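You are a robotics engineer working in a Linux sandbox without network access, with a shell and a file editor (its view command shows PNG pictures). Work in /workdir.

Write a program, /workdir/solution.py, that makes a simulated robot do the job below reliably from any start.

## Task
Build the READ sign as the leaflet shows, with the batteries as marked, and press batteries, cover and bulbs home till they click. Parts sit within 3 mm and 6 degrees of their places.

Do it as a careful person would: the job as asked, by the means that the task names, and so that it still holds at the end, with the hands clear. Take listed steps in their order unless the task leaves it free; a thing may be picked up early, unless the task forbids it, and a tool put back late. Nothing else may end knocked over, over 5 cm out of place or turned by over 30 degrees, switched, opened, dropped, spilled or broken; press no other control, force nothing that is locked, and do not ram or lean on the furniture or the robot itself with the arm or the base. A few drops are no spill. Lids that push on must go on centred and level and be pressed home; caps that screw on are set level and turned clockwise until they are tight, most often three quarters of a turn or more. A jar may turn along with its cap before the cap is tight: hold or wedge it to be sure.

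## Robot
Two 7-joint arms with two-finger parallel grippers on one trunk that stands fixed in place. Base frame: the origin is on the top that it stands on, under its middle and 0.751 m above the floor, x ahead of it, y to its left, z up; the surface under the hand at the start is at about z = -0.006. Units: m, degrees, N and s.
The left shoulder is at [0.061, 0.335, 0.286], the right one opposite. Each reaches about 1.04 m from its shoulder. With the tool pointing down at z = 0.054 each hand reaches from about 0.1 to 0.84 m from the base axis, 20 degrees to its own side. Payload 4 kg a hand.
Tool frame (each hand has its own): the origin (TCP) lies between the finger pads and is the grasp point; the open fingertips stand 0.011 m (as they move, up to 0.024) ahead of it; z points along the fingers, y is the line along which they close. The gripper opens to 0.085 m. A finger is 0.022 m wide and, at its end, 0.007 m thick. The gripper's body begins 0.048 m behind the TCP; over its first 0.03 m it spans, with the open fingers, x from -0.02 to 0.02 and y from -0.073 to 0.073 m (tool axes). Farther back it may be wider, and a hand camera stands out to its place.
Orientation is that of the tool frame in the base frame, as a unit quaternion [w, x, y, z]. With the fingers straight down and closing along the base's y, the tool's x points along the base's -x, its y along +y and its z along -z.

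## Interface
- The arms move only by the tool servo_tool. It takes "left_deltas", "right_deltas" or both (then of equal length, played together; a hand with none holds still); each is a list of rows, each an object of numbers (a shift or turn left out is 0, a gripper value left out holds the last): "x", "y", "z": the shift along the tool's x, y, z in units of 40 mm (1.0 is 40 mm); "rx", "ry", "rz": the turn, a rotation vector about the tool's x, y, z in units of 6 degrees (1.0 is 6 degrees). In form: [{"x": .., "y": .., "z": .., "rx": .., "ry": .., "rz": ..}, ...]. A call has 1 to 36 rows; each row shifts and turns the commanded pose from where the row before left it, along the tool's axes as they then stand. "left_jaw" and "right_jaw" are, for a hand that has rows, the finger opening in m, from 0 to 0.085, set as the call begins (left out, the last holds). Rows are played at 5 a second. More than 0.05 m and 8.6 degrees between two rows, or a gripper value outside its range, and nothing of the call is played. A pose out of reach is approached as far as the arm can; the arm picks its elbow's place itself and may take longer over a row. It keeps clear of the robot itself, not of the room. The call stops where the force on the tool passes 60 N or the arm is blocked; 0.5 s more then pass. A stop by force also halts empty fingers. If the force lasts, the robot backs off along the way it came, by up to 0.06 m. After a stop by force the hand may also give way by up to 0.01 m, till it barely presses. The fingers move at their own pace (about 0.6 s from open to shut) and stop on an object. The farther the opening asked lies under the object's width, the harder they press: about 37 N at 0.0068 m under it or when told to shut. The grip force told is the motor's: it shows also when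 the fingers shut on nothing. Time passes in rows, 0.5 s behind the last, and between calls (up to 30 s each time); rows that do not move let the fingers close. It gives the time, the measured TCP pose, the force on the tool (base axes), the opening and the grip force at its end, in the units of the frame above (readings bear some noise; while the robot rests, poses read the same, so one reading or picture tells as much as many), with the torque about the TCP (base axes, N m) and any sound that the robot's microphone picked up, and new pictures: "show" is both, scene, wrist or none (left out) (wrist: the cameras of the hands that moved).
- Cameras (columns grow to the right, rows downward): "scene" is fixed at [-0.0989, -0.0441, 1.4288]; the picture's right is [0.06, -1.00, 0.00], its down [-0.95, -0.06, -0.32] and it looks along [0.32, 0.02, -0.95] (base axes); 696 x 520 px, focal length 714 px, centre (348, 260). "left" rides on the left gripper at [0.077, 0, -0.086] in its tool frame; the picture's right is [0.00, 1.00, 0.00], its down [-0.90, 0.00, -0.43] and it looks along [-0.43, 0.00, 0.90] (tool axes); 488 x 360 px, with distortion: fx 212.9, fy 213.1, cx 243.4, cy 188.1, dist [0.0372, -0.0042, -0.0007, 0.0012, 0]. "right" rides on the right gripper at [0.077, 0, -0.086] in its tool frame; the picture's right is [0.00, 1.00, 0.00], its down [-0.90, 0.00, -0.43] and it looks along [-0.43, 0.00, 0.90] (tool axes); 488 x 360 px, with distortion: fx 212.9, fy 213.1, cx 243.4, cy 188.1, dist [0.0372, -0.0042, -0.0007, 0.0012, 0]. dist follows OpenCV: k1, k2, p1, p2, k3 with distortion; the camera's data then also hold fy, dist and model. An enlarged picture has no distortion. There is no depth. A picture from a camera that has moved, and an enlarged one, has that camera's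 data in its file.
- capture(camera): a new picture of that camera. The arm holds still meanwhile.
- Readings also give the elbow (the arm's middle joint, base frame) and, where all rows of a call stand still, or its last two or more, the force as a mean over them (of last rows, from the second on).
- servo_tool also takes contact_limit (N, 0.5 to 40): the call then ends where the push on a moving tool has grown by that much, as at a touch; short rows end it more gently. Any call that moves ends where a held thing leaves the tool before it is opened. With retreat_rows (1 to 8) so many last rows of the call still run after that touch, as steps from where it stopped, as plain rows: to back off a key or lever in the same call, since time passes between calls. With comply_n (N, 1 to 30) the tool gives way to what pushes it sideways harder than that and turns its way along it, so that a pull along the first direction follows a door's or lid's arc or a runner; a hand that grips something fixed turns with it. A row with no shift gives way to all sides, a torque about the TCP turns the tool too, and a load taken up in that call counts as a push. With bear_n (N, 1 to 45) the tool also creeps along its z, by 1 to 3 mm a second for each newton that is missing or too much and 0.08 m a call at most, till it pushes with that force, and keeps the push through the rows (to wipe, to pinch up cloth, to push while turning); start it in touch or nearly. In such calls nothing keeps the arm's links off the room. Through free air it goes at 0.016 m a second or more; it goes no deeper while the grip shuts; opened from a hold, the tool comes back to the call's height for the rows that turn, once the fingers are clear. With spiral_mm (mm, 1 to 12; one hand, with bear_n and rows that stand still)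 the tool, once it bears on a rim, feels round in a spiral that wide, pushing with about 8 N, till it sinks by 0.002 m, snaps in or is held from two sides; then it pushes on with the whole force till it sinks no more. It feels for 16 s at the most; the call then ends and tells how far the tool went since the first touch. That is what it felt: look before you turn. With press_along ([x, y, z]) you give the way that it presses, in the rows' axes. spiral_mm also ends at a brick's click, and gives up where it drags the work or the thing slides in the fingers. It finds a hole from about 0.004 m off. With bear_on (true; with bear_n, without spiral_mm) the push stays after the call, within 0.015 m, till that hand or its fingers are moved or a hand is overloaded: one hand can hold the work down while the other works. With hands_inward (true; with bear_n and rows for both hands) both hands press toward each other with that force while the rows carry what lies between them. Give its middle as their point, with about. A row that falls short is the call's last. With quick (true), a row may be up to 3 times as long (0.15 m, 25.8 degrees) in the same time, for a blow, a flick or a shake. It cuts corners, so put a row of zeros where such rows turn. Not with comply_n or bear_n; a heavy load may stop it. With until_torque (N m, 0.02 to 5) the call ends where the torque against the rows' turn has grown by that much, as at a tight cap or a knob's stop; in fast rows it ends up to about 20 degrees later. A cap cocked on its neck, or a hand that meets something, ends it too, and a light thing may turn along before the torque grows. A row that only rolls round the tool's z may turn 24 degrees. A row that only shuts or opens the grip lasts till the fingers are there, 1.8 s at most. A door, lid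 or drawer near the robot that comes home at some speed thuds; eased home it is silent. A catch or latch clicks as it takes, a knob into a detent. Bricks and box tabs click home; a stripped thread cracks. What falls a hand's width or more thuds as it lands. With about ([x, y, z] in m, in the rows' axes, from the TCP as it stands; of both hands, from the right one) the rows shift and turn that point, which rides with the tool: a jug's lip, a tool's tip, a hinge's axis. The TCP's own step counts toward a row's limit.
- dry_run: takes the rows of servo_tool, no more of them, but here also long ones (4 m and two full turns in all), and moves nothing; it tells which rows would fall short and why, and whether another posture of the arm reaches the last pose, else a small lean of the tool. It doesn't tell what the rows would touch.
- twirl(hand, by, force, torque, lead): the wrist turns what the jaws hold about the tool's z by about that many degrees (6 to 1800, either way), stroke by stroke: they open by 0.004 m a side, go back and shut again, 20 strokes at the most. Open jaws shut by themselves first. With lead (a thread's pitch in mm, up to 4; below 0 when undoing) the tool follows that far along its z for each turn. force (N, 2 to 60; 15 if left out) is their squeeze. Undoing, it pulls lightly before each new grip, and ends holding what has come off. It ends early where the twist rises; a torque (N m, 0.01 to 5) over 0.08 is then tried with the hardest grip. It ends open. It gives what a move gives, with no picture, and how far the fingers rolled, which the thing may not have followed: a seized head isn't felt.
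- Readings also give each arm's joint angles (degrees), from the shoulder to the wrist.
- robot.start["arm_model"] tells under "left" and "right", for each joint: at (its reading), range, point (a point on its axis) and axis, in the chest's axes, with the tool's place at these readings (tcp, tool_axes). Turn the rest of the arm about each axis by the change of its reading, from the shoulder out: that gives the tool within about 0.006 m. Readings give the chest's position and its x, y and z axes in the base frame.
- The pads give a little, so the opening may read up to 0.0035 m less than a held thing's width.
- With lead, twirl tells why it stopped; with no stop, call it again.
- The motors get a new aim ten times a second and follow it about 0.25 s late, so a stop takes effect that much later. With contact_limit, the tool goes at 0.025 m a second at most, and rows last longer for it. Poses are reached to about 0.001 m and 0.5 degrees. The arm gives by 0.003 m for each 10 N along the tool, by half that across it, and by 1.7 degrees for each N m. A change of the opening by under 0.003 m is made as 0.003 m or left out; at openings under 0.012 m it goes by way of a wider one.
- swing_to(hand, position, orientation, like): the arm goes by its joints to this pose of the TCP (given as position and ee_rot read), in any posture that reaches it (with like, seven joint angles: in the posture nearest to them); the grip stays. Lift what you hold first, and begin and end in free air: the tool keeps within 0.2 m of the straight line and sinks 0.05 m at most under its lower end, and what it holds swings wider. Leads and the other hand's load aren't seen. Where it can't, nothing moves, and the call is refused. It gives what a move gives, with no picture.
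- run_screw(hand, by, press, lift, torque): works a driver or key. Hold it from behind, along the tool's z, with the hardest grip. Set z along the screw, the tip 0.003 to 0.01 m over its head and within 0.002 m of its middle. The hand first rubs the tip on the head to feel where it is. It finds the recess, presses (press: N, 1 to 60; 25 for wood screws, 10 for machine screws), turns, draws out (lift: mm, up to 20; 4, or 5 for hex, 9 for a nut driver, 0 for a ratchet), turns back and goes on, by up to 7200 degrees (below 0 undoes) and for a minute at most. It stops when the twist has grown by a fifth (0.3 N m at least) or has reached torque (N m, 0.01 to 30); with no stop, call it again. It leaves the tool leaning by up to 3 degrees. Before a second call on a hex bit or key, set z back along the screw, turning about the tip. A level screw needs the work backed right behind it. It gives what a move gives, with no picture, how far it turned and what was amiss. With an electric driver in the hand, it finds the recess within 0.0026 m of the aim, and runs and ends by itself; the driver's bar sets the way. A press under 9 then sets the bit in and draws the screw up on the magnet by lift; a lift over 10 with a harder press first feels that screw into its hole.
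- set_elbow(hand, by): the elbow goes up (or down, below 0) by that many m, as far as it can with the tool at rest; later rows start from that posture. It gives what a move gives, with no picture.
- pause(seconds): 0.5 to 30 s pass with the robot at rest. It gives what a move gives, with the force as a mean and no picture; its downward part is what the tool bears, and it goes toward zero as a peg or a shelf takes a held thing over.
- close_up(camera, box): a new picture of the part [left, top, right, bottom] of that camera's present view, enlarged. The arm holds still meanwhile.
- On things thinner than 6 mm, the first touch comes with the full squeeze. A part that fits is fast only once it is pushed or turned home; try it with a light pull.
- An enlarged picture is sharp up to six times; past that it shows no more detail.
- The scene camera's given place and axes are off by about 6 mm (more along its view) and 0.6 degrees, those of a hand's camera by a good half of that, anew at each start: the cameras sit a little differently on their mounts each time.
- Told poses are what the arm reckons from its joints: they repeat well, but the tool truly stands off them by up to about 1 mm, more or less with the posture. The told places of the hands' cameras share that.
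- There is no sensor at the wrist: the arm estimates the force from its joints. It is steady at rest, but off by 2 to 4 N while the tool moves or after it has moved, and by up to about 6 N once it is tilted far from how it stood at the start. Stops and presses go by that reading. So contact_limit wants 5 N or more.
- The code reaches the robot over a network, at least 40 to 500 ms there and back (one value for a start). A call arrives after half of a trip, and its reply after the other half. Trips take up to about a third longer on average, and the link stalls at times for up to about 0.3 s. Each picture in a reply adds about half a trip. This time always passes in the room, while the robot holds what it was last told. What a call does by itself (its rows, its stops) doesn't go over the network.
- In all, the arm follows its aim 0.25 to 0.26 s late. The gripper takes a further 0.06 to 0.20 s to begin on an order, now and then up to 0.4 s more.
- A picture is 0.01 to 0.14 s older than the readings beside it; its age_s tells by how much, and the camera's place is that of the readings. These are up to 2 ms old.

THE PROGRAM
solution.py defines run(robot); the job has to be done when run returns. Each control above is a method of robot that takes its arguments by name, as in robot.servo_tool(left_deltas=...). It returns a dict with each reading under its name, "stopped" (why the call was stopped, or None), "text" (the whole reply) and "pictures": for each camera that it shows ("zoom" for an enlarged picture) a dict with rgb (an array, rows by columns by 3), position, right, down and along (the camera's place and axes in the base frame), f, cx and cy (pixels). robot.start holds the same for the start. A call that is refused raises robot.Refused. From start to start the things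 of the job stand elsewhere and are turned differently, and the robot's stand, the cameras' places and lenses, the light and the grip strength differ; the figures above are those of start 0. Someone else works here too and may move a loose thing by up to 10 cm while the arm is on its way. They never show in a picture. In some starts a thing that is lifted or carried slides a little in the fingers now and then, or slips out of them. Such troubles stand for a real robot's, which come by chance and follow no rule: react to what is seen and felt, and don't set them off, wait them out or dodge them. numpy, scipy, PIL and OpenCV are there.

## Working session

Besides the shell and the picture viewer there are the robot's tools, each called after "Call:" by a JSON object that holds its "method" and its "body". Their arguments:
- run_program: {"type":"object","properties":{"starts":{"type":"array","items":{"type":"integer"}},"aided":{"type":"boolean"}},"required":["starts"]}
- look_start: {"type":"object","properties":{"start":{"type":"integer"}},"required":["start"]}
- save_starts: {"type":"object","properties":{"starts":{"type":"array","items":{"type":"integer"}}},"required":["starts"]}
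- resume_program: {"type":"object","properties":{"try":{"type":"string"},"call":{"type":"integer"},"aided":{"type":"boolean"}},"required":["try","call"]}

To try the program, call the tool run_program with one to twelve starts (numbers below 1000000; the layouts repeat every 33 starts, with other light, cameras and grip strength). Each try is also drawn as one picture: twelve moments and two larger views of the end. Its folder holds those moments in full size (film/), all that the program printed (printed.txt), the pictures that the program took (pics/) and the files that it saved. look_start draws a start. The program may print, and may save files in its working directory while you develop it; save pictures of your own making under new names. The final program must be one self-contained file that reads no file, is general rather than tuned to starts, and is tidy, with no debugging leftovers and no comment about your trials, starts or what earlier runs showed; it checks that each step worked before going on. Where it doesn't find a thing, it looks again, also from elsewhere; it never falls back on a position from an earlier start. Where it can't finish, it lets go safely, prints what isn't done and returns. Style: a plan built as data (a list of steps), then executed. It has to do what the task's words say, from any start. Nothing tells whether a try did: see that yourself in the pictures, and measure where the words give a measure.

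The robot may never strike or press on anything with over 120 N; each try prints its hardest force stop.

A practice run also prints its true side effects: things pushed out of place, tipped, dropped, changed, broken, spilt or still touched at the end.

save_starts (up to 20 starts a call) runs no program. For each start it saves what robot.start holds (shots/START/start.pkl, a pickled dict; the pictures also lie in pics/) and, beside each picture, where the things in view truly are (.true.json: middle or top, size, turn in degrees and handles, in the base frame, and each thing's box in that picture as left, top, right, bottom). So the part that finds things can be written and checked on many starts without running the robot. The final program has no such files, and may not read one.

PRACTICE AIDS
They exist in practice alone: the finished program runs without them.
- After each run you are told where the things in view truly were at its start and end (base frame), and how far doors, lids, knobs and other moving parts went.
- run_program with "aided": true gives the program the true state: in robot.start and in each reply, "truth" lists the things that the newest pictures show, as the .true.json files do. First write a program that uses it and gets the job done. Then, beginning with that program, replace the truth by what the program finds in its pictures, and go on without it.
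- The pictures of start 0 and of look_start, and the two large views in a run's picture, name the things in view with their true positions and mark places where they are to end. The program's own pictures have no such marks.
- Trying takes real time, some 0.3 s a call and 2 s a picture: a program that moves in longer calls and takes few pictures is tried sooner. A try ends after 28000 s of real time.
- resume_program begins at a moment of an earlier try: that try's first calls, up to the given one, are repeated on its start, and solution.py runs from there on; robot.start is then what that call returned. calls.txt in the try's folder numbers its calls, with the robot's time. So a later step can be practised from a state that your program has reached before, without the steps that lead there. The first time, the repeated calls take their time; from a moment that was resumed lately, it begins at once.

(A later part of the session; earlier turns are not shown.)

```bash
cd /workdir && cat src/70_bench.py src/75_lookout.py
```

```text
# ---------------------------------------------------------------- what is known of the bench

@dataclass(eq=False)
class Part:
    kind: Kind
    pose: np.ndarray = None  # None while it is carried or its place is unknown
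    seat: Seat = None
    is_carried: bool = False
    last_place: np.ndarray = None  # where to look for it first while it is lost
    tried_grips: list = field(default_factory=list)
    alarms: int = 0  # how often it seemed to be gone
    presses: int = 0  # how often it was pressed hard since it was last let go

    @property
    def is_lost(self):
        return self.pose is None and not self.is_carried

    @property
    def is_loose(self):
        return self.pose is not None and self.seat is None

    @property
    def is_fast(self):
        return self.seat is not None and self.kind.clicks

    def lose(self, place):
        self.pose, self.seat, self.is_carried, self.last_place = None, None, False, place


class Bench:
    """The furniture, the sign and the parts, as last seen."""
    POOR, FAIR, GOOD = 0.3, 0.5, 0.85

    def __init__(self, sign, stand):
        self.frame, self.sign, self.stand = sign, sign, stand
        self.parts = sorted((Part(seat.kind) for step in PLAN for seat in step), key=lambda part: -part.kind.radius)

    def home(self, seat):
        return self.sign @ seat.pose

    def height_in(self, seat, part):
        """How far a part has yet to go down in a seat; infinite if it is not in it."""
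        home = self.home(seat)
        offset = place_of(part.pose) - place_of(home)
        is_in = (norm(offset[:2]) < 0.003 and -0.0025 < offset[2] < part.kind.engaged
                 and gap(part.kind.nearest_alike(part.pose, home), home)[1] < part.kind.askew)
        return offset[2] if is_in else np.inf

    def move_sign(self, sign):
        self.sign = sign
        for part in self.parts:
            if part.seat:
                part.pose = self.home(part.seat)

    def placed(self, without=None):
        return [part for part in self.parts if part.pose is not None and part is not without]

    def solids(self, without=None):
        return ([solid.within(self.frame) for solid in FURNITURE] + [solid.within(self.sign) for solid in SIGN_SOLIDS]
                + self.part_solids(without))

    def part_solids(self, without=None):
        return [solid.within(part.pose) for part in self.placed(without) for solid in part.kind.solids]

    def loose_near(self, balls, distance, without):
        """The loose parts within a distance of these balls."""
        return [part for part in self.placed(without) if part.is_loose
                and clearance(balls, [solid.within(part.pose) for solid in part.kind.solids]) < distance]

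    def is_free(self, points, without):
        """Whether the middle of a part can be at a point."""
        bulk = ([solid.within(self.frame) for solid in [*FLOORS, BULB_RACK, *SHELF, SHIRT]]
                + [BASE.within(self.sign)] + [solid.grown(-0.005) for solid in self.stand] + self.part_solids(without))
        return ((WORK_AREA.within(self.frame).distance(points) < 0)
                & np.all([solid.distance(points) > 0.002 for solid in bulk], 0))

    def settled(self, kind, frame):
        """A measured pose, made level where it nearly is, and lifted out of the ground."""
        axes = axes_of(frame)
        upward = max(np.vstack([axes.T, -axes.T]), key=lambda axis: axis[2])
        if norm(upward - Z) * norm(np.cross(kind.points @ axes.T, unit(np.cross(upward, Z)))).max() < 0.002:
            axes = shortest_turn(upward, Z) @ axes
        if kind.is_round:
            axes = turn(Z, heading(axes[:, 2])) @ turn(Y, angle_between(axes[:, 2], Z))
        points = apply(inverse(self.frame) @ pose(place_of(frame), axes), kind.points)
        sunk = max(-floor.distance(points).min() for floor in FLOORS)
        return pose(place_of(frame) + np.clip(sunk, 0, 0.002) * Z, axes)

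    def patches(self, part, views, centre):
        """Patches from up to three places, from the views that show most of the part's colours here."""
        screens, chosen = self.solids(part), {}
        patches = {view: Patch(view, part.kind, centre, screens) for view in views if view.shows(view.project(centre))}
        for view in sorted(patches, key=lambda view: -patches[view].coloured.sum() * patches[view].share_seen ** 2):
            if all(gap(view.camera, other.camera)[0] > 0.03 for other in chosen):
                chosen[view] = patches[view]
        return list(chosen.values())[:3]

    def candidates(self, part, views, centre):
        """Poses of a part near a place, with their matches: as it last lay, as it can rest, or any other way."""
        kind, patches = part.kind, self.patches(part, views, centre)
        area = sum(patch.coloured.sum() for patch in patches)
        if len(patches) < 2 or area < 1500:
            return []
        found = search_poses(patches, centre, resting_orientations(kind))
        if part.pose is not None:
            found.append(climb(patches, part.pose, (0.1, 0.05, 0.025)))
        frame, score = max(found, key=lambda pair: pair[1])
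        if score > 0.4 and (score < self.GOOD or kind.is_round):
            found += search_poses(patches, place_of(frame), all_orientations(kind))
        if kind in LETTERS.values() and area > 4000 and max(score for _, score in found) < 0.75:
            found += self.poses_off_centre(part, views, patches)
        return distinct(kind, [(frame, score) for frame, score in found
                               if score > self.FAIR and self.is_free(place_of(frame), part)], 4, 15)

    def poses_off_centre(self, part, views, patches):
        """More poses with their matches, farther off: a letter on its face shows its colour mostly at the foot."""
        kind = part.kind
        places = patches[0].centre + kind.radius * combinations(*[np.linspace(-0.8, 0.8, 17)] * 3).T
        places = np.vstack([patches[0].centre, places[self.is_free(places, part)]])
        orientations = np.vstack([resting_orientations(kind), all_orientations(kind)])
        starts = distinct(kind, best_places(patches, places, orientations[orientations[:, 2, 2] < 0.2]), 8, 25)
        return [climb(self.patches(part, views, place_of(frame)) or patches, frame, (0.1, 0.05, 0.025))
                for frame, _ in starts]

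    def cover_starts(self, frames):
        """Poses to try for the cover: its silhouette hardly tells which way up it is, and shadows widen it."""
        level = pose(np.r_[place_of(frames[0])[:2], self.frame[2, 3] + 0.01], turn(Z, heading(frames[0][:3, 1]) - 90))
        return ([frame @ pose(axes=turn(Y, roll)) for frame in frames for roll in range(0, 360, 30)]
                + [level @ pose([x, y, 0], turn(Y, roll))
                   for x, y, roll in itertools.product(*[[-0.007, 0, 0.007]] * 2, range(0, 360, 90))])

    def measure(self, part, views):
        """Take a part's exact pose from close views of where it last was; tells whether they show it."""
        found = self.candidates(part, views, place_of(part.pose))
        starts = [frame for frame, score in found if score > found[0][1] - 0.08] + [part.pose]
        if part.kind is COVER:
            starts = self.cover_starts([starts[0], part.pose])
        fits = [fit_part(views, part.kind, frame, self.solids(part)) for frame in starts]
        fits = [fit_part(views, part.kind, frame, self.solids(part))
                for frame, _ in distinct(part.kind, [(fit.pose, fit.support) for fit in fits], 3, 3)]
        patches = self.patches(part, views, place_of(part.pose))
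        best = max(fits, default=None,
                   key=lambda fit: fit.support + sum(patch.bare_wood(fit.pose) for patch in patches) / 40)
        if best is None or best.share < 0.55:
            return False
        part.pose = self.settled(part.kind, best.pose)
        return True

    def review(self, views):
        """Count those parts as lost that these views should show and don't."""
        for part in self.parts:
            if part.pose is not None and not part.is_fast and part.alarms < 3:
                centre = place_of(part.pose)
                near = [view for view in views if norm(place_of(view.camera) - centre) < view.focus / 650]
                patches = [patch for patch in self.patches(part, near, centre) if patch.share_seen > 0.6]
                if patches and match(patches, part.pose) < self.POOR:
                    part.lose(centre)
                    part.alarms += 1

    def discover(self, views):
        """Look for the lost parts in these views."""
        for part in self.parts:
            if not part.is_lost:
                continue
            known = [(SIGN_COLOURS, self.sign)] + [(other.kind.pieces, other.pose) for other in self.placed()]
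            tried, found, best = [], None, 0
            for crossing in crossings(views, part.kind, known):
                above = crossing + np.linspace(ORIGIN, 0.5 * part.kind.radius * Z, 4)
                centre = above[self.is_free(above, part).argmax()]
                if (best < self.GOOD and self.is_free(centre, part)
                        and all(norm(centre - other) > 0.4 * part.kind.radius for other in tried)):
                    tried.append(centre)
                    for frame, score in self.candidates(part, views, centre):
                        if score > best:
                            found, best = frame, score
            part.pose = found

    def track_sign(self, views):
        """Follow the sign's base, which is loose; tells whether these views show it about where it was."""
        from_base = inverse(np.array([view.camera for view in views]))
        change, hits, wanted = fit_outlines(
            [(view, DECK_MARKS, self.part_solids() + view.screens) for view in views],
            lambda x: shifted(from_base @ slid(self.sign, x), x[3:].reshape(-1, 3)),
            np.array(SLIDE_SPREAD + CAMERA_SPREAD * len(views)), (0.006, 0.003, 0.0015, 0.001))
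        if hits.sum() < max(0.6 * wanted.sum(), 60):
            return False
        self.move_sign(slid(self.sign, change))
        return True


# ---------------------------------------------------------------- looking round

class Lookout:
    """Keeps what is known of the bench true, with the hands' cameras."""
    SIDES = np.array([[-0.4, 0.6, 1], [-0.4, -0.6, 1], [0.6, 0, 1]])
    # Rounds of rows over the bench: the x looked at, the camera's lean along x, and the ys.
    ROUNDS = [[(0.02, -0.45, np.linspace(-0.42, 0.45, 7)), (0.02, 0.15, np.linspace(0.52, -0.49, 8))],
              [(0.22, -1.3, np.linspace(-0.6, 0.6, 9)), (-0.2, 0.4, np.linspace(0.6, -0.6, 9))]]

    def __init__(self, rig):
        """Find the sign, and with its help how the cameras sit on their mounts and see colours."""
        self.rig, self.bench = rig, Bench(find_sign(rig), rig.stand())
        found = [pair for hand in HANDS for pair in calibration_views(rig, hand, self.bench.sign, self.unsure_space())]
        sign, rig.mount_error = solve_mounts(found, self.bench.sign)
        rig.tint = {hand: tint_of([view for view, _ in found if view.hand == hand], sign) for hand in HANDS}
        self.bench, self.is_sign_lost = Bench(sign, rig.stand()), False

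    def unsure_space(self):
        """What to keep out of while some part may be anywhere."""
        return self.bench.solids() + [WORK_AREA.within(self.bench.frame)]

    def face(self, points, toward, distance, solids, unlike=()):
        """Bring the nearer hand's camera, or else the other's, to see the points; tells which, if any."""
        hands = HANDS if points[:, 1].mean() > 0 else HANDS[::-1]
        return next((hand for hand in hands if self.rig.look(hand, points, toward, distance, solids, unlike)), None)

    def views_round(self, points, distance, solids, areas):
        """Pictures of each area, from three sides of the points."""
        views, directions = [], []
        for toward in self.SIDES:
            if hand := self.face(points, toward, distance, solids, directions):
                directions.append(self.rig.eye(hand) - points.mean(0))
                views += [self.rig.picture(hand, area) for area in areas]
        return [views[i::len(areas)] for i in range(len(areas))]

    def survey(self, rows):
        frame, views = self.bench.frame, []
        for x, lean, ys in rows:
            for y in ys:
                points = apply(frame, combinations([x - 0.2, x, x + 0.2], [y - 0.1, y + 0.1], [0.04]).T)
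                if hand := self.face(points, Z + lean * X, 0.33, self.unsure_space()):
                    views += [self.rig.picture(hand, apply(frame, combinations(xs, [y - 0.18, y + 0.18], [0]).T))
                              for xs in ([x - 0.26, x + 0.08], [x - 0.08, x + 0.28])]
        self.bench.review(views)
        self.bench.discover(views)

    def search_nearby(self):
        """Look for each newly lost part round the place where it last was."""
        for part in self.bench.parts * 2:
            if part.is_lost and part.last_place is not None:
                area = part.last_place * [1, 1, 0] + circle(0.11 + part.kind.radius, 8)
                part.last_place = None
                views, = self.views_round(area + 0.04 * Z, 0.31, self.unsure_space(), [area])
                self.bench.review(views)
                self.bench.discover(views)

    def search_sign(self):
        bench, before = self.bench, self.bench.sign
        area = apply(before, DECK_CORNERS * [2.3, 1.6, 1])
        views, = self.views_round(area, 0.36, self.unsure_space(), [area])
        for sign in [before] + [spot_sign(view, before[2, 3])[0] for view in views]:
            bench.move_sign(sign)
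            if views and bench.track_sign(views):
                self.is_sign_lost = False
                return bench.review(views)
        bench.move_sign(before)
        raise Setback("the sign is not to be seen")

    def search(self, kind):
        """Look further and further, till neither the sign nor a part of this kind is lost."""
        if self.is_sign_lost:
            self.search_sign()
        self.search_nearby()
        for rows in self.ROUNDS:
            if any(part.is_lost and part.kind is kind for part in self.bench.parts):
                self.survey(rows)

    def inspect(self, part):
        """Measure a part and its neighbours from close by."""
        bench, centre, radius = self.bench, place_of(part.pose), part.kind.radius
        top = apply(part.pose, part.kind.points)[:, 2].max()
        points = np.r_[centre[:2], max(centre[2] + 0.015, top - 0.03)] + circle(radius, 6)
        close, wide = self.views_round(points, 0.2, bench.solids(),
                                       [centre + sphere(radius + 0.035, 30), centre + circle(0.2, 8)])
        if len(close) < 2:
            raise Setback(f"no view of the {part.kind.name}")
        bench.track_sign(wide)
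        for other in bench.loose_near(moved_balls(part.pose, part.kind.balls), 0.025, part):
            bench.measure(other, close)
        found = bench.measure(part, close)
        bench.review(wide)
        if not found:
            part.lose(centre)
        if any(other.is_lost and other.last_place is not None for other in bench.parts):
            raise Setback(f"the {part.kind.name} or something near it has moved")

    def confirm(self, hand, part):
        """A last glance before the fingers go down: is everything still where it was?"""
        centre = place_of(part.pose)
        close = self.rig.picture(hand, centre + sphere(part.kind.radius + 0.02, 30))
        patch = Patch(close, part.kind, centre, self.bench.solids(part))
        fit = fit_part([close], part.kind, part.pose, self.bench.solids(part))
        aside = norm(np.cross(place_of(fit.pose) - centre, unit(centre - place_of(close.camera))))
        if fit.wanted.sum() > 20 and (fit.share < 0.5 or aside > 0.003) and match([patch], part.pose) < 0.7:
            raise Setback(f"the {part.kind.name} is no longer where it was")
        self.bench.review([self.rig.picture(hand, centre + circle(0.2, 8))])
        if any(other.is_lost and other.last_place is not None for other in self.bench.parts):
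            raise Setback(f"something near the {part.kind.name} has moved")

    def watch(self, holder, points, unlike):
        """Bring the free hand's camera to see the points crosswise to these directions; tells whether it did."""
        rig, centre = self.rig, points.mean(0)
        eyes = eyes_round(centre, [0.22, 0.29, 0.38])
        seen = in_sight(eyes[:, None], points, self.bench.solids() + rig.limb(holder) + rig.stand()).mean(1)
        offsets = eyes - centre
        cost = (12 * (1 - seen) + 8 * norm(offsets) + ((angle_between(offsets, Z) - 50) / 20) ** 2
                + 7 * np.max(unit(offsets) @ unit(np.array(unlike)).T, 1).clip(0) ** 4)
        wake = [solid.within(pose(height * Z)) for solid in rig.limb(holder) for height in (-0.025, 0.025)]
        return rig.look_from(OTHER[holder], points, eyes, cost, self.bench.solids() + wake)

    def locate_held(self, move):
        """Measure how a part sits in the fingers above its seat, and where the sign is."""
        rig, bench, hand, kind = self.rig, self.bench, move.hand, move.part.kind
        expected = rig.tool(hand) @ inverse(move.grip.in_part)
        points = apply(expected, kind.points)
        low = points[points[:, 2] < points[:, 2].min() + 0.015]
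        areas = [np.vstack([points + 0.012 * way for way in (X, Y, Z, -X, -Y, -Z)]),
                 np.r_[points.mean(0)[:2], bench.sign[2, 3] + DECK] + circle(0.095, 8)]
        stations, directions = [], [rig.eye(hand) - low.mean(0)]
        while len(stations) < 2 and self.watch(hand, low[::1 + len(low) // 24], directions):
            directions.append(rig.eye(OTHER[hand]) - low.mean(0))
            stations.append([rig.picture(OTHER[hand], area) for area in areas])
        rig.park(OTHER[hand], bench.solids())
        close, wide = zip([rig.picture(hand, area) for area in areas], *stations)
        fit, sign_fit = fit_held(close, wide, kind, rig.tool(hand), expected, bench.sign, bench.part_solids())
        if sign_fit.share < 0.45:
            self.is_sign_lost = True
            raise Setback("the sign is no longer where it was")
        if fit.share < 0.43:
            raise Setback(f"cannot make out the {kind.name} in the fingers")
        bench.move_sign(sign_fit.pose)
        move.grip.in_part = inverse(kind.nearest_alike(fit.pose, expected)) @ rig.tool(hand)
```

```bash
cd /workdir && cat src/80_planner.py
```

```text
# ---------------------------------------------------------------- choosing grips

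RELEASE = 0.005  # how much wider than a part the fingers open to let go of it
ABOVE = 0.04  # from this height the hand comes straight down on its goal
# Room between the open pads and the part, how far the closing pads turn the part, and the cost.
STRAIGHT_GRIPS = [(0.012, 0, 0), (0.008, 0, 0.7), (0.004, 0, 2)]
TURNING_GRIPS = [(0.008 + 0.0009 * abs(twist), twist, abs(twist) / 2) for twist in (-12, 12, -24, 24, -36, 36)]


@dataclass
class Grip:
    """A way to take hold of a part, or a stack of such ways."""
    tool: np.ndarray  # the tool's pose as the fingers close
    in_part: np.ndarray  # the same once they hold the part, in its frame
    width: float
    opening: float

    def __getitem__(self, index):
        return Grip(*(values[index] for values in vars(self).values()))


@dataclass
class Move:
    """Which hand takes a part how, and the pose that it takes it to."""
    part: Part
    hand: str
    grip: Grip
    goal: np.ndarray
    cost: float
    seat: Seat = None  # None where the part is only laid down


def lean_of(tools):
    return angle_between(tools[..., :3, 2], -Z)


def grips_on(part):
    """Many ways to take hold of a part as it lies, and their costs."""
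    styles = np.array(STRAIGHT_GRIPS if part.kind.is_round else STRAIGHT_GRIPS + TURNING_GRIPS)
    style, pitch, flip, aside, depth = combinations(
        range(len(styles)), range(-80, 81, 10), [0, 180],
        [0, -0.0035, 0.0035, -0.0065, 0.0065], [0.0035, 0.005, 0.0075, 0.0095, 0.016])
    spare, twist, cost = styles[style.astype(int)].T
    cost = cost + (aside / 0.0035) ** 2 + (0.007 / depth) ** 2
    found = []
    for pinch in part.kind.pinches:
        centre, across = at(part.pose, pinch.centre), axes_of(part.pose) @ pinch.across
        if abs(across[2]) > 0.72:
            continue
        down = unit(across[2] * across - Z)
        axes = np.stack([np.cross(across, down), across, down], -1) @ turn(Y, pitch) @ turn(Z, flip)
        about_centre = pose(axes=axes) @ pose(np.c_[aside, 0 * aside, depth - fingertip(pinch.width)])
        tools = pose(centre, turn(Z, twist)) @ about_centre
        found.append((tools, inverse(part.pose) @ shifted(about_centre, centre), np.full(len(cost), pinch.width),
                      np.minimum(pinch.width + spare, WIDEST_JAW),
                      cost + pinch.cost + (lean_of(tools) / 40) ** 2 + (across[2] / 0.25) ** 2))
    *columns, cost = (np.concatenate(column) for column in zip(*found))
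    grips = Grip(*columns)
    tries = sum(ramp(distance, 0.03, 0.005) * ramp(angle, 45, 10)
                for distance, angle in (gap(tool, grips.tool) for tool in part.tried_grips))
    return grips, np.where(tries < 2.5, cost + 4 * tries, np.inf)


def way_out(tools):
    """Poses on the way from a grip: straight up a little, then back along the fingers."""
    return [tools] + [shifted(tools, 0.015 * Z) @ pose(-back * Z) for back in (0, 0.016, 0.033, 0.05)]


def way_in(goals):
    """Poses on the way down to a goal."""
    return [shifted(goals, height * Z) for height in np.linspace(ABOVE, 0, 3)]


def crowding(tools, jaws, solids):
    """A cost for how near the hand comes to things; infinite where it would touch them."""
    cost, jaws = np.zeros(len(tools)), np.broadcast_to(jaws, len(tools))
    for jaw in np.unique(jaws):
        for balls, least, ample in ((gripper_balls(jaw), 0.003, 0.014), (finger_balls(jaw), 0.0008, 0.004)):
            rows = (jaws == jaw) & np.isfinite(cost)
            room = clearances(moved_balls(tools[rows], balls), solids, ample)
            cost[rows] += np.where(room.min(1) < least, np.inf, norm(ramp(room, ample, least) ** 2))
    return cost


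def worst_crowding(stages):
    """The greatest crowding of each row over stages of (tools, jaws, solids)."""
    cost = np.zeros(len(stages[0][0]))
    for tools, jaws, solids in stages:
        rows = np.isfinite(cost)
        cost[rows] = np.maximum(cost[rows], crowding(tools[rows], np.broadcast_to(jaws, len(cost))[rows], solids))
    return cost


def cheapest_first(cost, size):
    """The indices of the finite costs, in batches."""
    order = np.argsort(cost, kind="stable")[:np.isfinite(cost).sum()]
    return (order[start:start + size] for start in range(0, len(order), size))


class Planner:
    """Finds grips that suit both the place where a part lies and the place where it is to go."""
    EASY = 13  # the cost up to which a move is not worth improving on

    def __init__(self, rig, bench):
        self.rig, self.bench = rig, bench

    def with_reach(self, cost, stages, hands=HANDS):
        """The costs (hand, row) with the strain of the arm's worst posture over stages of tool poses."""
        strain, rows = np.zeros((len(hands), len(cost))), np.isfinite(cost)
        if rows.any():
            strain[:, rows] = [np.max([self.rig.best_postures(hand, tools[rows], self.bench.solids())[1]
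                                       for tools in stages], 0) for hand in hands]
        shoulders = np.array([[self.rig.arms[hand].shoulder] for hand in hands])
        return cost + strain + 2 * norm(place_of(stages[0]) - shoulders) ** 2

    def surroundings(self, part):
        """What a hand has to keep clear of, but for this part."""
        return self.bench.solids(part) + self.rig.stand() + self.rig.berth()

    def picking_cost(self, part, grips):
        others = self.surroundings(part)
        everything = others + [solid.within(part.pose) for solid in part.kind.solids]
        way = way_out(grips.tool)
        cost = worst_crowding([stage for tools in way
                               for stage in ((tools, grips.width, others), (tools, grips.opening, everything))])
        for width in np.unique(grips.width):
            rows = (grips.width == width) & np.isfinite(cost)
            room = [clearance(moved_balls(grips.in_part[rows], hand_balls(width)), part.kind.solids, 0.001)]
            room += [clearance(moved_balls(tools[rows] @ inverse(grips.in_part[rows]), part.kind.balls),
                               self.bench.solids(part) + self.rig.stand(), 0.001) for tools in way[2:]]
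            cost[rows] += np.where(np.min(room, 0) < -0.001, np.inf, 0)
        return self.with_reach(cost, [way[0], way[-1]])

    def placing_cost(self, part, tools, widths, hands=HANDS):
        others, way = self.surroundings(part), way_in(tools)
        cost = worst_crowding([(tools, widths, others)] + [(stage, widths + RELEASE, others) for stage in way[::-1]])
        return self.with_reach(cost, [way[0], way[-1]], hands)

    @staticmethod
    def leaning_cost(goals, in_part):
        """The cost (grip, goal) of how far the hand leans at the goal."""
        lean = np.degrees(np.arccos(np.clip(-in_part[..., :3, 2] @ goals[:, 2, :3].T, -1, 1)))
        return np.where(lean < 82, (lean / 30) ** 2, np.inf)

    def move(self, part, goals, goal_cost):
        """A good way to take a part to one of the goals; None if there is none."""
        grips, cost = grips_on(part)
        at_goal = np.concatenate([(self.leaning_cost(goals, some) + goal_cost).min(1)
                                  for some in np.array_split(grips.in_part, 20)])
        best, least, patience = None, np.inf, 8
        for batch in cheapest_first(cost + at_goal, 600):
            if patience <= 0 or cost[batch[0]] + at_goal[batch[0]] > least - 1:
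                break
            patience -= best is not None
            some = grips[batch]
            so_far = ((cost[batch] + self.picking_cost(part, some))[..., None]
                      + self.leaning_cost(goals, some.in_part) + goal_cost)
            for pairs in itertools.islice(cheapest_first(so_far.min(0).ravel(), 300), 4):
                i, j = np.unravel_index(pairs, so_far.shape[1:])
                if so_far[:, i, j].min() > least - 0.5:
                    break
                total = so_far[:, i, j] + self.placing_cost(part, goals[j] @ some.in_part[i], some.width[i])
                if total.min() < least:
                    hand, pair = np.unravel_index(total.argmin(), total.shape)
                    least = total.min()
                    best = Move(part, HANDS[hand], some[i[pair]], goals[j[pair]], least)
        return best

    def move_into(self, part, seat):
        """A move into a seat; None if there is none, or if something lies on the seat."""
        swept = np.vstack([moved_balls(frame, part.kind.balls) for frame in way_in(self.bench.home(seat))])
        if self.bench.loose_near(swept, 0.001, part):
            return None
        move = self.move(part, *self.seat_goals(seat))
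        return move and replace(move, seat=seat)

    def move_aside(self, part):
        return self.move(part, *self.spare_goals(part, place_of(part.pose)))

    def move_halfway(self, part, seat):
        """A move to a free spot from where the part goes straight into its seat; None if there is none."""
        goals, cost = self.spare_goals(part, place_of(part.pose))
        moves, lying = [], part.pose
        for _ in range(6):
            if (move := self.move(part, goals, cost)) is None:
                break
            part.pose = self.bench.settled(part.kind, move.goal)
            onward = self.move_into(part, seat)
            part.pose = lying
            if onward:
                moves.append(replace(move, cost=move.cost + onward.cost))
                if onward.cost < self.EASY:
                    break
            cost = cost + [10 * (gap(part.kind.nearest_alike(goal, move.goal), move.goal)[1] < 40) for goal in goals]
        return min(moves, key=lambda move: move.cost, default=None)

    def obstacles(self, part, seat):
        """The loose parts that stand in the way of taking this one or of putting it into its seat."""
        tidied = copy.copy(self.bench)
        tidied.parts = [other for other in self.bench.parts if other is part or not other.is_loose]
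        planner = Planner(self.rig, tidied)
        move = planner.move_into(part, seat) or planner.move_aside(part)
        if move is None:
            return []
        tools = np.array(way_out(move.grip.tool) + way_in(move.goal @ move.grip.in_part))
        swept = np.vstack([*moved_balls(tools, hand_balls(move.grip.opening)),
                           *moved_balls(tools @ inverse(move.grip.in_part), part.kind.balls)])
        return self.bench.loose_near(swept, 0.003, part)

    def goal_for(self, move, goals, goal_cost, leeway=0.0):
        """The best goal for a part that is held already and may be let go this much too high; or None."""
        tools = goals @ move.grip.in_part
        cost = (goal_cost + self.leaning_cost(goals, move.grip.in_part) + gap(move.goal, goals)[1] / 15
                + self.placing_cost(move.part, shifted(tools, leeway * Z), move.grip.width, [move.hand])[0])
        return goals[cost.argmin()] if np.isfinite(cost.min()) else None

    def seat_goals(self, seat):
        """The poses in which a part fills a seat, and their costs."""
        return self.bench.home(seat) @ pose(axes=turn(Z, seat.kind.spins)), np.zeros(len(seat.kind.spins))

    def spare_goals(self, part, near):
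        """Poses in which a part can lie on a free spot of the mat or the table, and their costs."""
        kind, frame = part.kind, self.bench.frame
        things = self.bench.solids(part)[len(FLOORS):] + self.rig.stand()
        spots = combinations(np.arange(-0.2, 0.17, 0.015), np.arange(-0.42, 0.43, 0.02), [0]).T
        headroom = clearance(moved_balls(frame @ pose(spots), np.array([[0, 0, 0.1, 0]])), things, 0.11)
        spot_cost = norm(apply(frame, spots) - near) / 0.1 + 12 * ramp(headroom, 0.11, 0.03) ** 2
        goals, costs = [], []
        for (rest, unhandy), yaw in itertools.product(kind.rests, turn(Z, ALL_ROUND[::2])):
            points = kind.points @ (yaw @ rest).T
            low, high = (spots + points.min(0))[:, :2], (spots + points.max(0))[:, :2]
            on_mat = np.all((low > MAT_LOW + 0.005) & (high < MAT_HIGH - 0.005), 1)
            beside = np.any((high < MAT_LOW - 0.02) | (low > MAT_HIGH + 0.02), 1)
            poses = frame @ pose(spots + (TABLE * beside - points[:, 2].min())[:, None] * Z, yaw @ rest)
            room = clearance(moved_balls(poses, kind.balls[::3]), things, 0.04)
            cost = np.where((on_mat | beside) & (room > 0.01), spot_cost + 8 * ramp(room, 0.04, 0.01) ** 2, np.inf)
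            goals.extend(poses[cost.argmin()] @ pose(axes=turn(Z, kind.spins)))
            costs.extend([cost.min() + unhandy] * len(kind.spins))
        return np.array(goals), np.array(costs)

    def press(self, part):
        """The hand and the tool pose that put the shut fingertips on top of a part."""
        top = place_of(part.pose) + (part.kind.points @ part.pose[2, :3]).max() * Z
        yaw, lean, roll = combinations(ALL_ROUND, [0, -12, 12, -30, 30, -50, 50], [0, 90])
        axes = axes_of(self.bench.sign) @ turn(Z, yaw) @ turn(Y, lean) @ DOWN @ turn(Z, roll)
        lowest = fingertip(0) * Z - [0.009, 0.005, 0] * np.sign(axes[:, 2].round(2))
        tools = pose(top, axes) @ pose(-lowest)
        cost = self.placing_cost(part, tools, 0.0) + np.abs(lean) / 3
        if np.isinf(cost.min()):
            raise Setback(f"no room to press the {part.kind.name}")
        hand, best = np.unravel_index(cost.argmin(), cost.shape)
        return HANDS[hand], tools[best]

    def drag(self, part):
        """The same, with the shift along the bench that gives the part most room."""
        hand, tool = self.press(part)
        things, shifts = self.bench.solids(part)[len(FLOORS):] + self.rig.stand(), circle(0.018, 16)
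        room = sum(clearance(moved_balls(shifted(part.pose, share * shifts + lift * Z), part.kind.balls), things)
                   for share, lift in ((0.3, 0), (0.6, 0), (1, 0), (1, 0.09)))
        starts = shifted(tool, -shifts / 4 * part.kind.is_round)  # a round part rolls along the fingertips
        cost = crowding(starts, 0.0, things) + crowding(shifted(starts, shifts), 0.0, things) - 500 * room
        if np.isinf(cost.min()):
            raise Setback(f"no grip suits the {part.kind.name}")
        return hand, starts[cost.argmin()], shifts[cost.argmin()]
```

```bash
cd /workdir && cat src/90_builder.py; cat dev/hooks.py; cat dev/lg; cat dev/load.py
```

```text
# ---------------------------------------------------------------- doing the job

class Builder:
    """Works through the plan, one seat at a time, and recovers from setbacks."""
    TOUCH = 7
    HOVER = 0.009  # the height over a seat's rim at which a part is lined up
    TRIES = 16  # for each seat

    def __init__(self, rig):
        self.rig, self.lookout = rig, Lookout(rig)
        self.bench = self.lookout.bench
        self.planner = Planner(rig, self.bench)
        self.carrying = None  # the move of the part in the fingers

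    def open_steps(self):
        """The seats that are yet to be filled, step by step."""
        filled = [part.seat for part in self.bench.parts]
        return [seats for step in PLAN if (seats := [seat for seat in step if seat not in filled])]

    def follow_plan(self):
        """Work on the first open step till there is none; tells whether it came to that."""
        tries = {seat: 0 for step in PLAN for seat in step}
        while steps := self.open_steps():
            seat = min(steps[0], key=lambda seat: tries[seat] // 4)
            tries[seat] += 1
            if tries[seat] > self.TRIES:
                return False
            try:
                self.empty_hands()
                self.work_on(seat)
            except Setback as setback:
                print(f"Setback with the {seat.kind.name}: {setback}")
                self.stand_back()
        return True

    def build(self):
        """Follow the plan, and then check once more on the parts that no click holds."""
        if self.follow_plan():
            for part in self.bench.parts:
                if not part.is_fast:
                    part.seat = None
            self.follow_plan()
        self.finish()

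    def work_on(self, seat):
        """Do the next thing toward having a part fast in this seat."""
        bench, kind = self.bench, seat.kind
        self.lookout.search(kind)
        part = self.part_for(seat)
        self.lookout.inspect(part)
        height, clicks = bench.height_in(seat, part), self.rig.clicks
        is_home = height < 0.002 and (not kind.clicks or part.presses >= 2)
        if not is_home:
            if np.isfinite(height) and part.presses < 2:
                self.press(part, seat)
            elif move := self.planner.move_into(part, seat):
                self.pick(move)
                clicks = self.rig.clicks
                self.insert(move)
            else:
                return self.make_way(part, seat)
        if is_home or kind.clicks and self.rig.clicks > clicks:
            part.seat, part.pose = seat, bench.home(seat)

    def part_for(self, seat):
        """The part that is in a seat already, or else the handiest of its kind that is in none."""
        bench = self.bench
        others = [other for step in PLAN for other in step if other.kind is seat.kind and other is not seat]
        parts = [part for part in bench.parts if part.kind is seat.kind and part.is_loose
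                 and all(np.isinf(bench.height_in(other, part)) for other in others)]
        if not parts:
            raise Setback("it is nowhere to be seen")
        return min(parts, key=lambda part: (bench.height_in(seat, part),
                                            gap(part.pose, bench.home(seat))[0] + 0.02 * len(part.tried_grips)))

    def make_way(self, part, seat):
        """Lay a part where it is easier to take, or clear away what hinders it, or drag it into the open."""
        planner = self.planner
        move = planner.move_halfway(part, seat)
        suspects = [] if move else planner.obstacles(part, seat) + [part]
        for suspect in suspects:
            if suspect is not part:
                self.lookout.inspect(suspect)
            if move := planner.move_aside(suspect):
                break
        if move:
            self.pick(move)
            self.lay_down(move)
        else:
            self.drag(min(suspects, key=lambda suspect: len(suspect.tried_grips)))

    # Carrying.

    def pick(self, move):
        rig, part, hand, grip = self.rig, move.part, move.hand, move.grip
        _, raised, *_, start = way_out(grip.tool)
        part.tried_grips.append(grip.tool)
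        rig.park(OTHER[hand], self.bench.solids())
        rig.hold(hand, jaw=grip.opening)
        rig.go(hand, start, self.bench.solids())
        self.lookout.confirm(hand, part)
        if rig.glide(hand, raised, 0.005, contact_limit=self.TOUCH):
            rig.glide(hand, grip.tool, 0.003, contact_limit=self.TOUCH)
        if gap(rig.tool(hand), grip.tool)[0] > 0.0025:
            raise Setback("the fingers met something on their way down")
        rig.hold(hand, 2, jaw=0)
        if rig.jaw(hand) < grip.width / 2:
            rig.hold(hand, jaw=grip.opening)
            raise Setback("the fingers missed it")
        part.pose, part.is_carried, self.carrying = None, True, move
        rig.load[hand] = moved_balls(inverse(grip.in_part), part.kind.balls)
        for target in (raised, start):
            rig.glide(hand, target, 0.005)
            self.check_grip()

    def check_grip(self):
        rig, move = self.rig, self.carrying
        if rig.state["stopped"]:
            rig.hold(move.hand, 2)
        if rig.jaw(move.hand) < 0.006:
            move.part.lose(place_of(rig.tool(move.hand) @ inverse(move.grip.in_part)))
            self.carrying, rig.load[move.hand] = None, NO_LOAD
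            raise Setback(f"the {move.part.kind.name} slipped out of the fingers")

    def lower(self, move):
        """Lower the held part till it touches; tells how far above its goal it is then."""
        rig, hand, level = self.rig, move.hand, (move.goal @ move.grip.in_part)[2, 3]
        rig.glide(hand, shifted(rig.aim[hand], (level - rig.tool(hand)[2, 3] - 0.002) * Z), 0.0015,
                  contact_limit=self.TOUCH - 1)
        self.check_grip()
        return rig.tool(hand)[2, 3] - level

    def let_go(self, move):
        rig, part, hand = self.rig, move.part, move.hand
        part.pose, part.is_carried, part.presses = rig.tool(hand) @ inverse(move.grip.in_part), False, 0
        self.carrying, rig.load[hand] = None, NO_LOAD
        rig.hold(hand, 2, jaw=max(move.grip.width, rig.jaw(hand)) + RELEASE)
        rig.withdraw(hand, self.bench.solids())

    def lay_down(self, move):
        self.rig.go(move.hand, shifted(move.goal @ move.grip.in_part, ABOVE * Z), self.bench.solids())
        self.lower(move)
        self.let_go(move)

    # Fitting.

    def line_up(self, move):
        """Bring the held part to hover right above its seat, by what the cameras see of both."""
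        rig, hand, kind = self.rig, move.hand, move.part.kind
        for looks in range(4):
            goal = self.planner.goal_for(move, *self.planner.seat_goals(move.seat), 0.4 * kind.engaged)
            if goal is None:
                raise Setback("it does not go into its seat the way that it is held")
            move.goal = goal
            hover = shifted(goal @ move.grip.in_part, (kind.entry + self.HOVER) * Z)
            distance, angle = gap(rig.tool(hand), hover)
            if distance > 0.015 or angle > 15:
                rig.withdraw(hand, self.bench.solids())
                rig.go(hand, shifted(goal @ move.grip.in_part, ABOVE * Z), self.bench.solids())
            rig.glide(hand, hover, 0.003, contact_limit=2 * self.TOUCH)
            self.check_grip()
            if looks and distance < 0.004 and angle < 4:
                return
            self.lookout.locate_held(move)
            rig.load[hand] = moved_balls(inverse(move.grip.in_part), kind.balls)
        raise Setback("it does not keep still in the fingers")

    def insert(self, move):
        rig, hand, kind, clicks = self.rig, move.hand, move.part.kind, self.rig.clicks
        for attempt in range(3):
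            self.line_up(move)
            height = self.lower(move)
            if height > kind.engaged and attempt:
                before = rig.tool(hand)[2, 3]
                rig.bear(hand, 6, 2, spiral_mm=2)
                height += rig.tool(hand)[2, 3] - before
            if height < kind.engaged or rig.clicks > clicks:
                break
        else:
            raise Setback("it does not find its way into the seat")
        if rig.clicks == clicks:
            rig.press_home(hand, (14, 24, 33, 33) if kind.clicks else (8,))
        self.let_go(move)

    def touch(self, hand, tool):
        """Set the shut fingertips down on something."""
        self.rig.park(OTHER[hand], self.bench.solids())
        self.rig.hold(hand, jaw=0)
        self.rig.go(hand, shifted(tool, ABOVE * Z), self.bench.solids())
        self.rig.glide(hand, shifted(tool, -0.002 * Z), 0.002, contact_limit=self.TOUCH - 1)

    def lift_off(self, hand):
        self.rig.glide(hand, shifted(self.rig.tool(hand), ABOVE * Z), 0.008)

    def press(self, part, seat):
        """Press a part home with the fingertips, harder and harder till it clicks."""
        rig, clicks = self.rig, self.rig.clicks
        part.pose = self.bench.home(seat)
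        hand, tool = self.planner.press(part)
        self.touch(hand, tool)
        rig.press_home(hand, (20, 33, 45, 45, 45) if part.kind.clicks else (15,))
        if part.kind.clicks and rig.clicks == clicks:
            rig.glide(hand, shifted(rig.tool(hand), -0.018 * Z), 0.001)
        part.presses += 1
        self.lift_off(hand)

    def drag(self, part):
        hand, tool, shift = self.planner.drag(part)
        part.tried_grips.append(tool)
        self.touch(hand, tool)
        self.rig.bear(hand, 5, 12, shift)
        part.pose = shifted(part.pose, shift / 2)
        self.lift_off(hand)

    # Getting out of trouble.

    def empty_hands(self):
        """Lay down what is still in the fingers."""
        if move := self.carrying:
            rig, planner = self.rig, self.planner
            rig.hold(move.hand, 2)
            self.check_grip()
            goal = planner.goal_for(move, *planner.spare_goals(move.part, place_of(rig.tool(move.hand))))
            move.goal = move.grip.tool @ inverse(move.grip.in_part) if goal is None else goal
            self.lay_down(move)

    def stand_back(self):
        """Bring both hands out into the open, and the empty ones out of the way."""
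        for hand in HANDS + HANDS[:1]:
            with suppress(Setback):
                self.rig.withdraw(hand, self.bench.solids())
                if not len(self.rig.load[hand]):
                    self.rig.park(hand, self.bench.solids())

    def finish(self):
        """Let go of everything, if need be right below the hand, and stand back."""
        with suppress(Setback):
            self.empty_hands()
        if move := self.carrying:
            with suppress(Setback):
                self.lower(move)
                self.let_go(move)
        self.stand_back()


def run(robot):
    try:
        builder = Builder(Rig(robot))
    except Setback as setback:
        print(f"Nothing is done: {setback}")
        return
    builder.build()
    missing = [seat.kind.name for step in builder.open_steps() for seat in step]
    print("Not done: " + ", ".join(missing) if missing else "The sign is built.")

# ---- development only
import pickle, time, traceback, io, builtins
np.set_printoptions(precision=1, suppress=True, linewidth=200)
_LOG = open('log.txt', 'w'); _SNAP = open('snaps.pkl', 'wb'); _S = dict(n=0, pics=0, t=0, truth=[], snaps=0, depth=0, b=None, sb=[]); _RGB = {}
def log(*a): builtins.print(*a, file=_LOG, flush=True)
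def print(*a):
    log('PRINT', *a)
    if str(a[0]).startswith('Setback'): _S['sb'].append('#%d %s' % (_S['n'], a[0][17:80]))
    else: builtins.print(*a)
class Spy:
    def __init__(s, robot):
        s._r = robot; s.start = robot.start; s.Refused = robot.Refused; s.keys = set(robot.start) | {'truth'}
    def __getattr__(s, name):
        f = getattr(s._r, name)
        def call(**k):
            try: r = f(**k)
            except s._r.Refused as e:
                log('      REFUSED', name, k.get('hand'), e); raise
            _S['n'] += 1; _S['t'] = r.get('time_s', _S['t'])
            if r.get('truth'): _S['truth'] = r['truth']; _S.setdefault('truths', {})[_S['pics']] = r['truth']
            if name != 'close_up':
                h = k.get('hand') or ('left' if 'left_deltas' in k else 'right')
                o = {a: (round(b, 4) if isinstance(b, float) else b) for a, b in k.items() if a in ('contact_limit', 'bear_n', 'spiral_mm', 'comply_n', h + '_jaw')}
                ex = {a: b for a, b in r.items() if a not in s.keys and 'joints allow' not in a and 'mean force' not in a}
                log('      #%d %s %s t%.0f' % (_S['n'], name[:5], h[0], r['time_s']), np.array(r[h + '_position']) * 1e3, np.int32(r[h + '_joint angles']) if name == 'swing_to' else 'F%s' % r[h + '_ft_force'], 'off%d' % np.abs(np.array(k['like']) - r[h + '_joint angles']).max() if name == 'swing_to' else '', 'w%.1f' % (r[h + '_width'] * 1e3), o or '', 'STOP ' + r['stopped'] if r['stopped'] else '', ex or '')
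            return r
        return call
class _P(pickle.Pickler):
    def persistent_id(s, o):
        if isinstance(o, Kind): return ('kind', o.name)
        if isinstance(o, Seat): return ('seat', [x for st in PLAN for x in st].index(o))
        if isinstance(o, Spy): return ('none', 0)
        if isinstance(o, np.ndarray) and o.ndim == 3 and o.size > 100000: return ('blank', o.shape)
        if isinstance(o, type) and globals().get(o.__name__) is o and o.__module__ == View.__module__: return ('class', o.__name__)
    def reducer_override(s, o):
        if isinstance(o, View):
            import copyreg
            return copyreg._reconstructor, (View, object, None), dict(o.__dict__, rgb=None, masks={})
        return NotImplemented
def _show(o):
    if isinstance(o, Part): return '<%s %s>' % (o.kind.name, 'None' if o.pose is None else '%s z%s' % (place_of(o.pose) * 1e3, np.int32([angle_between(o.pose[:3, 2], Z), heading(o.pose[:3, 2])])))
    if isinstance(o, Seat): return 'seat%d' % [x for st in PLAN for x in st].index(o)
    if isinstance(o, Move): return '<%s lean %d/%d w%.0f+%.0f tip%s c%.1f>' % (o.hand, lean_of(o.grip.tool), lean_of(o.goal @ o.grip.in_part), o.grip.width * 1e3, (o.grip.opening - o.grip.width) * 1e3, 1e3 * at(o.grip.in_part, fingertip(o.grip.width) * Z), getattr(o, 'cost', 0))
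    if isinstance(o, Fit): return '<fit %s/%s>' % (o.hits, o.wanted)
    if isinstance(o, Kind): return o.name
    if isinstance(o, (float, np.floating)): return '%.4f' % o
    if isinstance(o, (str, bool, np.bool_, int)) or o is None: return str(o)
    return '.'
def _wrap(cls, name, snap=False):
    if not hasattr(cls, name): return
    f = getattr(cls, name)
    def g(self, *a, **k):
        tag = ''
        if snap:
            buf = io.BytesIO(); _P(buf).dump((name, self, a, k)); pickle.dump(buf.getvalue(), _SNAP); _SNAP.flush(); tag = 'S%d' % _S['snaps']; _S['snaps'] += 1
        head = ' ' * _S['depth'] + name + ' ' + tag; t = time.process_time()
        if not snap: log(head, *map(_show, a))
        before = {p: p.is_lost for p in self.parts} if cls is Bench else {}
        sign = getattr(self, 'sign', None)
        _S['depth'] += 1
        try: r = f(self, *a, **k)
        finally: _S['depth'] -= 1
        if snap or r is not None and _show(r) != '.':
            log(head, *(map(_show, a) if snap else []), '->', _show(r), *[_show(p) for p in before if before[p] != p.is_lost], '%.0fs' % (time.process_time() - t),
                *(['sign', 1e3 * place_of(inverse(sign) @ self.sign), '%.2f' % heading((inverse(sign) @ self.sign)[:3, 0])] if sign is not None and sign is not self.sign else []))
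        return r
    setattr(cls, name, g)
for _n in 'work_on make_way pick let_go lay_down insert press drag lower finish'.split(): _wrap(Builder, _n)
for _n in 'survey inspect search_sign'.split(): _wrap(Lookout, _n)
for _n in 'measure review discover track_sign still_there sits_home'.split(): _wrap(Bench, _n, True)
for _n in 'move goal_for press drag'.split(): _wrap(Planner, _n, True)
_go = Rig.go
def _go2(self, *a):
    try: _go(self, *a)
    except Setback:
        buf = io.BytesIO(); _P(buf).dump(('go', self, a, {})); pickle.dump(buf.getvalue(), _SNAP); _SNAP.flush(); log('  go failed S%d' % _S['snaps']); _S['snaps'] += 1
        raise
Rig.go = _go2
_picture = Rig.picture
def _pic(self, hand, points):
    v = _picture(self, hand, points); v.number = _S['pics']; _S['pics'] += 1; return v
Rig.picture = _pic
_fit_held = fit_held
def fit_held(*a):
    buf = io.BytesIO(); _P(buf).dump(('fit_held', None, a, {})); pickle.dump(buf.getvalue(), _SNAP); _SNAP.flush(); _S['snaps'] += 1
    t = time.process_time(); fit, sf = _fit_held(*a); sign = sf.pose; kind, tool, expected, old = a[2:6]; T = kind.nearest_alike(fit.pose, expected)
    log('    fit_held S%d' % (_S['snaps'] - 1), kind.name, _show(fit), 'in tool', (place_of(T) - place_of(expected)) @ axes_of(tool) * 1e3, rotation_vector(axes_of(T) @ axes_of(expected).T) @ axes_of(tool), 'sign %.2f' % sf.share, 1e3 * place_of(inverse(old) @ sign)[:2], '%.2f' % heading((inverse(old) @ sign)[:3, 0]), '%.0fs' % (time.process_time() - t))
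    return fit, sf
_run = run
def run(robot):
    t = time.time()
    try: _run(Spy(robot))
    except Exception: log(traceback.format_exc()); builtins.print(traceback.format_exc()[-500:])
    pickle.dump(_S.get('truths'), open('truths.pkl', 'wb'))
    builtins.print('real %.0f s, cpu %.0f s, %d setbacks' % (time.time() - t, time.process_time(), len(_S['sb'])), *_S['sb'][:5], sep=' | ')
#!/bin/sh
# lg start  -> compact log of the newest run of this start
f=$(ls -d /workdir/runs/*_start$1 | tail -1)/log.txt
sed -e 's/STOP stopped in row [0-9]* ([a-z]* hand): the force on the tool changed[^{]*/TOUCH /' -e 's/; the commanded pose[^{]*/ /' -e "s/{'contact_limit': [0-9]*}//" -e "s/[{, ]*'stop\(ped in\|s so far\).*//" -e 's/  */ /g' $f
import glob,pickle,sys,time
for f in sorted(glob.glob('/workdir/src/*.py')): exec(compile(open(f).read(),f,'exec'))
np.set_printoptions(precision=2,suppress=True,linewidth=200)
def load(f):
    def back(o):
        if isinstance(o,dict) and 'View' in o:
            d=o['View']; d['rgb']=np.float32(d['rgb'])/(200 if d['rgb'].dtype==np.uint8 else 1); d.pop('tool',0); d.pop('jaw',0); d['screens']=[Solid(*s) for s in d['screens']]; return View(**d)
        if isinstance(o,list): return [back(x) for x in o]
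        if isinstance(o,dict): return {k:back(v) for k,v in o.items()}
        return o
    return back(pickle.load(open(f,'rb')))
def bgr(rgb): return np.ascontiguousarray((np.clip(rgb,0,1)*255).astype('u1')[...,::-1])
def draw(view,items,sc=2,reach=0.001,screens=None):
    im=cv2.resize(bgr(view.rgb),None,fx=sc,fy=sc,interpolation=cv2.INTER_CUBIC)
    for pieces,frame in items:
        S=inverse(view.camera)@frame
        for P,_,_ in view.outline(pieces,S):
            for u in view.pixels(apply(S,P)): cv2.circle(im,tuple(np.int32(np.round((u+.5)*sc-.5))),1,(255,0,0),-1)
        if reach:
            e,_=view.edges(pieces,S,reach,view.screens if screens is None else screens)
            for u in e[:,3:5]: cv2.circle(im,tuple(np.int32(np.round((u+.5)*sc-.5))),1,(0,0,255),-1)
    return im
def mont(ims,cols,f='/tmp/a.png',labels=None):
    H=max(i.shape[0] for i in ims);W=max(i.shape[1] for i in ims); M=np.zeros((-(-len(ims)//cols)*H,cols*W,3),np.uint8)
    for k,i in enumerate(ims):
        y,x=k//cols*H,k%cols*W; M[y:y+i.shape[0],x:x+i.shape[1]]=i
        if labels: cv2.putText(M,str(labels[k]),(x+2,y+14),0,0.5,(0,0,255),1)
    cv2.imwrite(f,M)
def ortho(view,O,U,V,nu,nv,s,step=None,u0=0,v0=0,su=1,sv=1):
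    a,b=np.meshgrid((np.arange(nu)-nu/2)*s,(np.arange(nv)-nv/2)*s)
    im=bgr(view.colours_at(view.project(np.array(O)+a[...,None]*np.array(U)+b[...,None]*np.array(V))))
    if step:
        ov=im.copy()
        for k in range(-60,60):
            x=int(round(nu/2+k*step/s)); y=int(round(nv/2+k*step/s)); cv2.line(ov,(x,0),(x,nv),(255,0,0),1); cv2.line(ov,(0,y),(nu,y),(255,0,0),1)
        im=cv2.addWeighted(im,.75,ov,.25,0)
        for k in range(-60,60):
            x=int(round(nu/2+k*step/s)); y=int(round(nv/2+k*step/s))
            cv2.putText(im,'%d'%round((u0+su*k*step)*1000),(x,10),0,0.35,(0,0,255)); cv2.putText(im,'%d'%round((v0+sv*k*step)*1000),(0,y),0,0.35,(0,0,255))
    return im
A=pickle.load(open('/workdir/dev/allt.pkl','rb'))
class R0: pass
def rig_of(k):
    r=R0(); r.start=pickle.load(open(f'/workdir/shots/{k%33}/start.pkl','rb')); return Rig(r)
KINDS={s.kind.name:s.kind for st in PLAN for s in st}
def middle(kind,T): return at(T,-0.007*Z*('bulb' in kind.name))

import io,os,re
SEATS=[s for st in PLAN for s in st]
def rundir(r): return sorted(glob.glob(f'/workdir/runs/*{r}' if 'start' in str(r) else f'/workdir/runs/*_start{r}'))[-1]
def zooms(r): return sorted(glob.glob(rundir(r)+'/pics/*_zoom.png'),key=lambda f:int(os.path.basename(f).split('_')[0]))
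def snaps(r):
    out=[]; f=open(rundir(r)+'/snaps.pkl','rb')
    while True:
        try: out.append(pickle.load(f))
        except EOFError: return out
def snap(r,i,raw=None,pics=True):
    class U(pickle.Unpickler):
        def persistent_load(s,p):
            return {'kind':lambda x:KINDS[x],'seat':lambda x:SEATS[x],'none':lambda x:None,'blank':lambda x:np.zeros(x,'u1'),'class':lambda x:globals()[x]}[p[0]](p[1])
    name,self,a,k=U(io.BytesIO(raw or snaps(r)[i])).load(); Z_=zooms(r) if pics else None
    def fill(o):
        if isinstance(o,View) and o.rgb is None: o.rgb=np.float32(cv2.imread(Z_[o.number])[...,::-1]/255)
        elif isinstance(o,(list,tuple)): [fill(x) for x in o]
    if pics: fill(a)
    return name,self,a
import json
def view_of(r,n,err=None):
    f=zooms(r)[n]; j=json.load(open(f[:-4]+'.json'))
    return View('?',np.float32(cv2.imread(f)[...,::-1]/255),j['f'],np.array([j['cx'],j['cy']])-.5,Rig.told_camera(j),[])
def on_sign(v,sign,screens=[]):
    "re-express the camera in the sign frame, by the marks"
    v.screens=v.screens+screens
    s,_=align_to_sign(v,sign,[0.01,0.3],(0.008,0.006,0.004)); s,sh=align_to_sign(v,s,[0.01,0.5],(0.003,0.002,0.001,0.0007))
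    v.camera=inverse(s)@v.camera; v.screens=[x.within(inverse(s)) for x in v.screens]; return sh
class Fake:
    class Refused(Exception): pass
    def __init__(s,rig): s.rig=rig; rig.robot=s; s.n=0
    def put(s,h,q):
        T=s.rig.arms[h].forward(np.array(q))[2]; st=dict(s.rig.state,stopped=None); st[h+'_position']=place_of(T); st[h+'_ee_rot']=Rotation.from_matrix(axes_of(T)).as_quat(scalar_first=True); st[h+'_joint angles']=q; s.rig.state=st; s.rig.aim[h]=T; return st
    def swing_to(s,hand,position,orientation,like): s.n+=1; return s.put(hand,like)
Part.__setstate__=lambda s,d: s.__dict__.update({k.replace('failed_','tried_'):v for k,v in d.items()})
```

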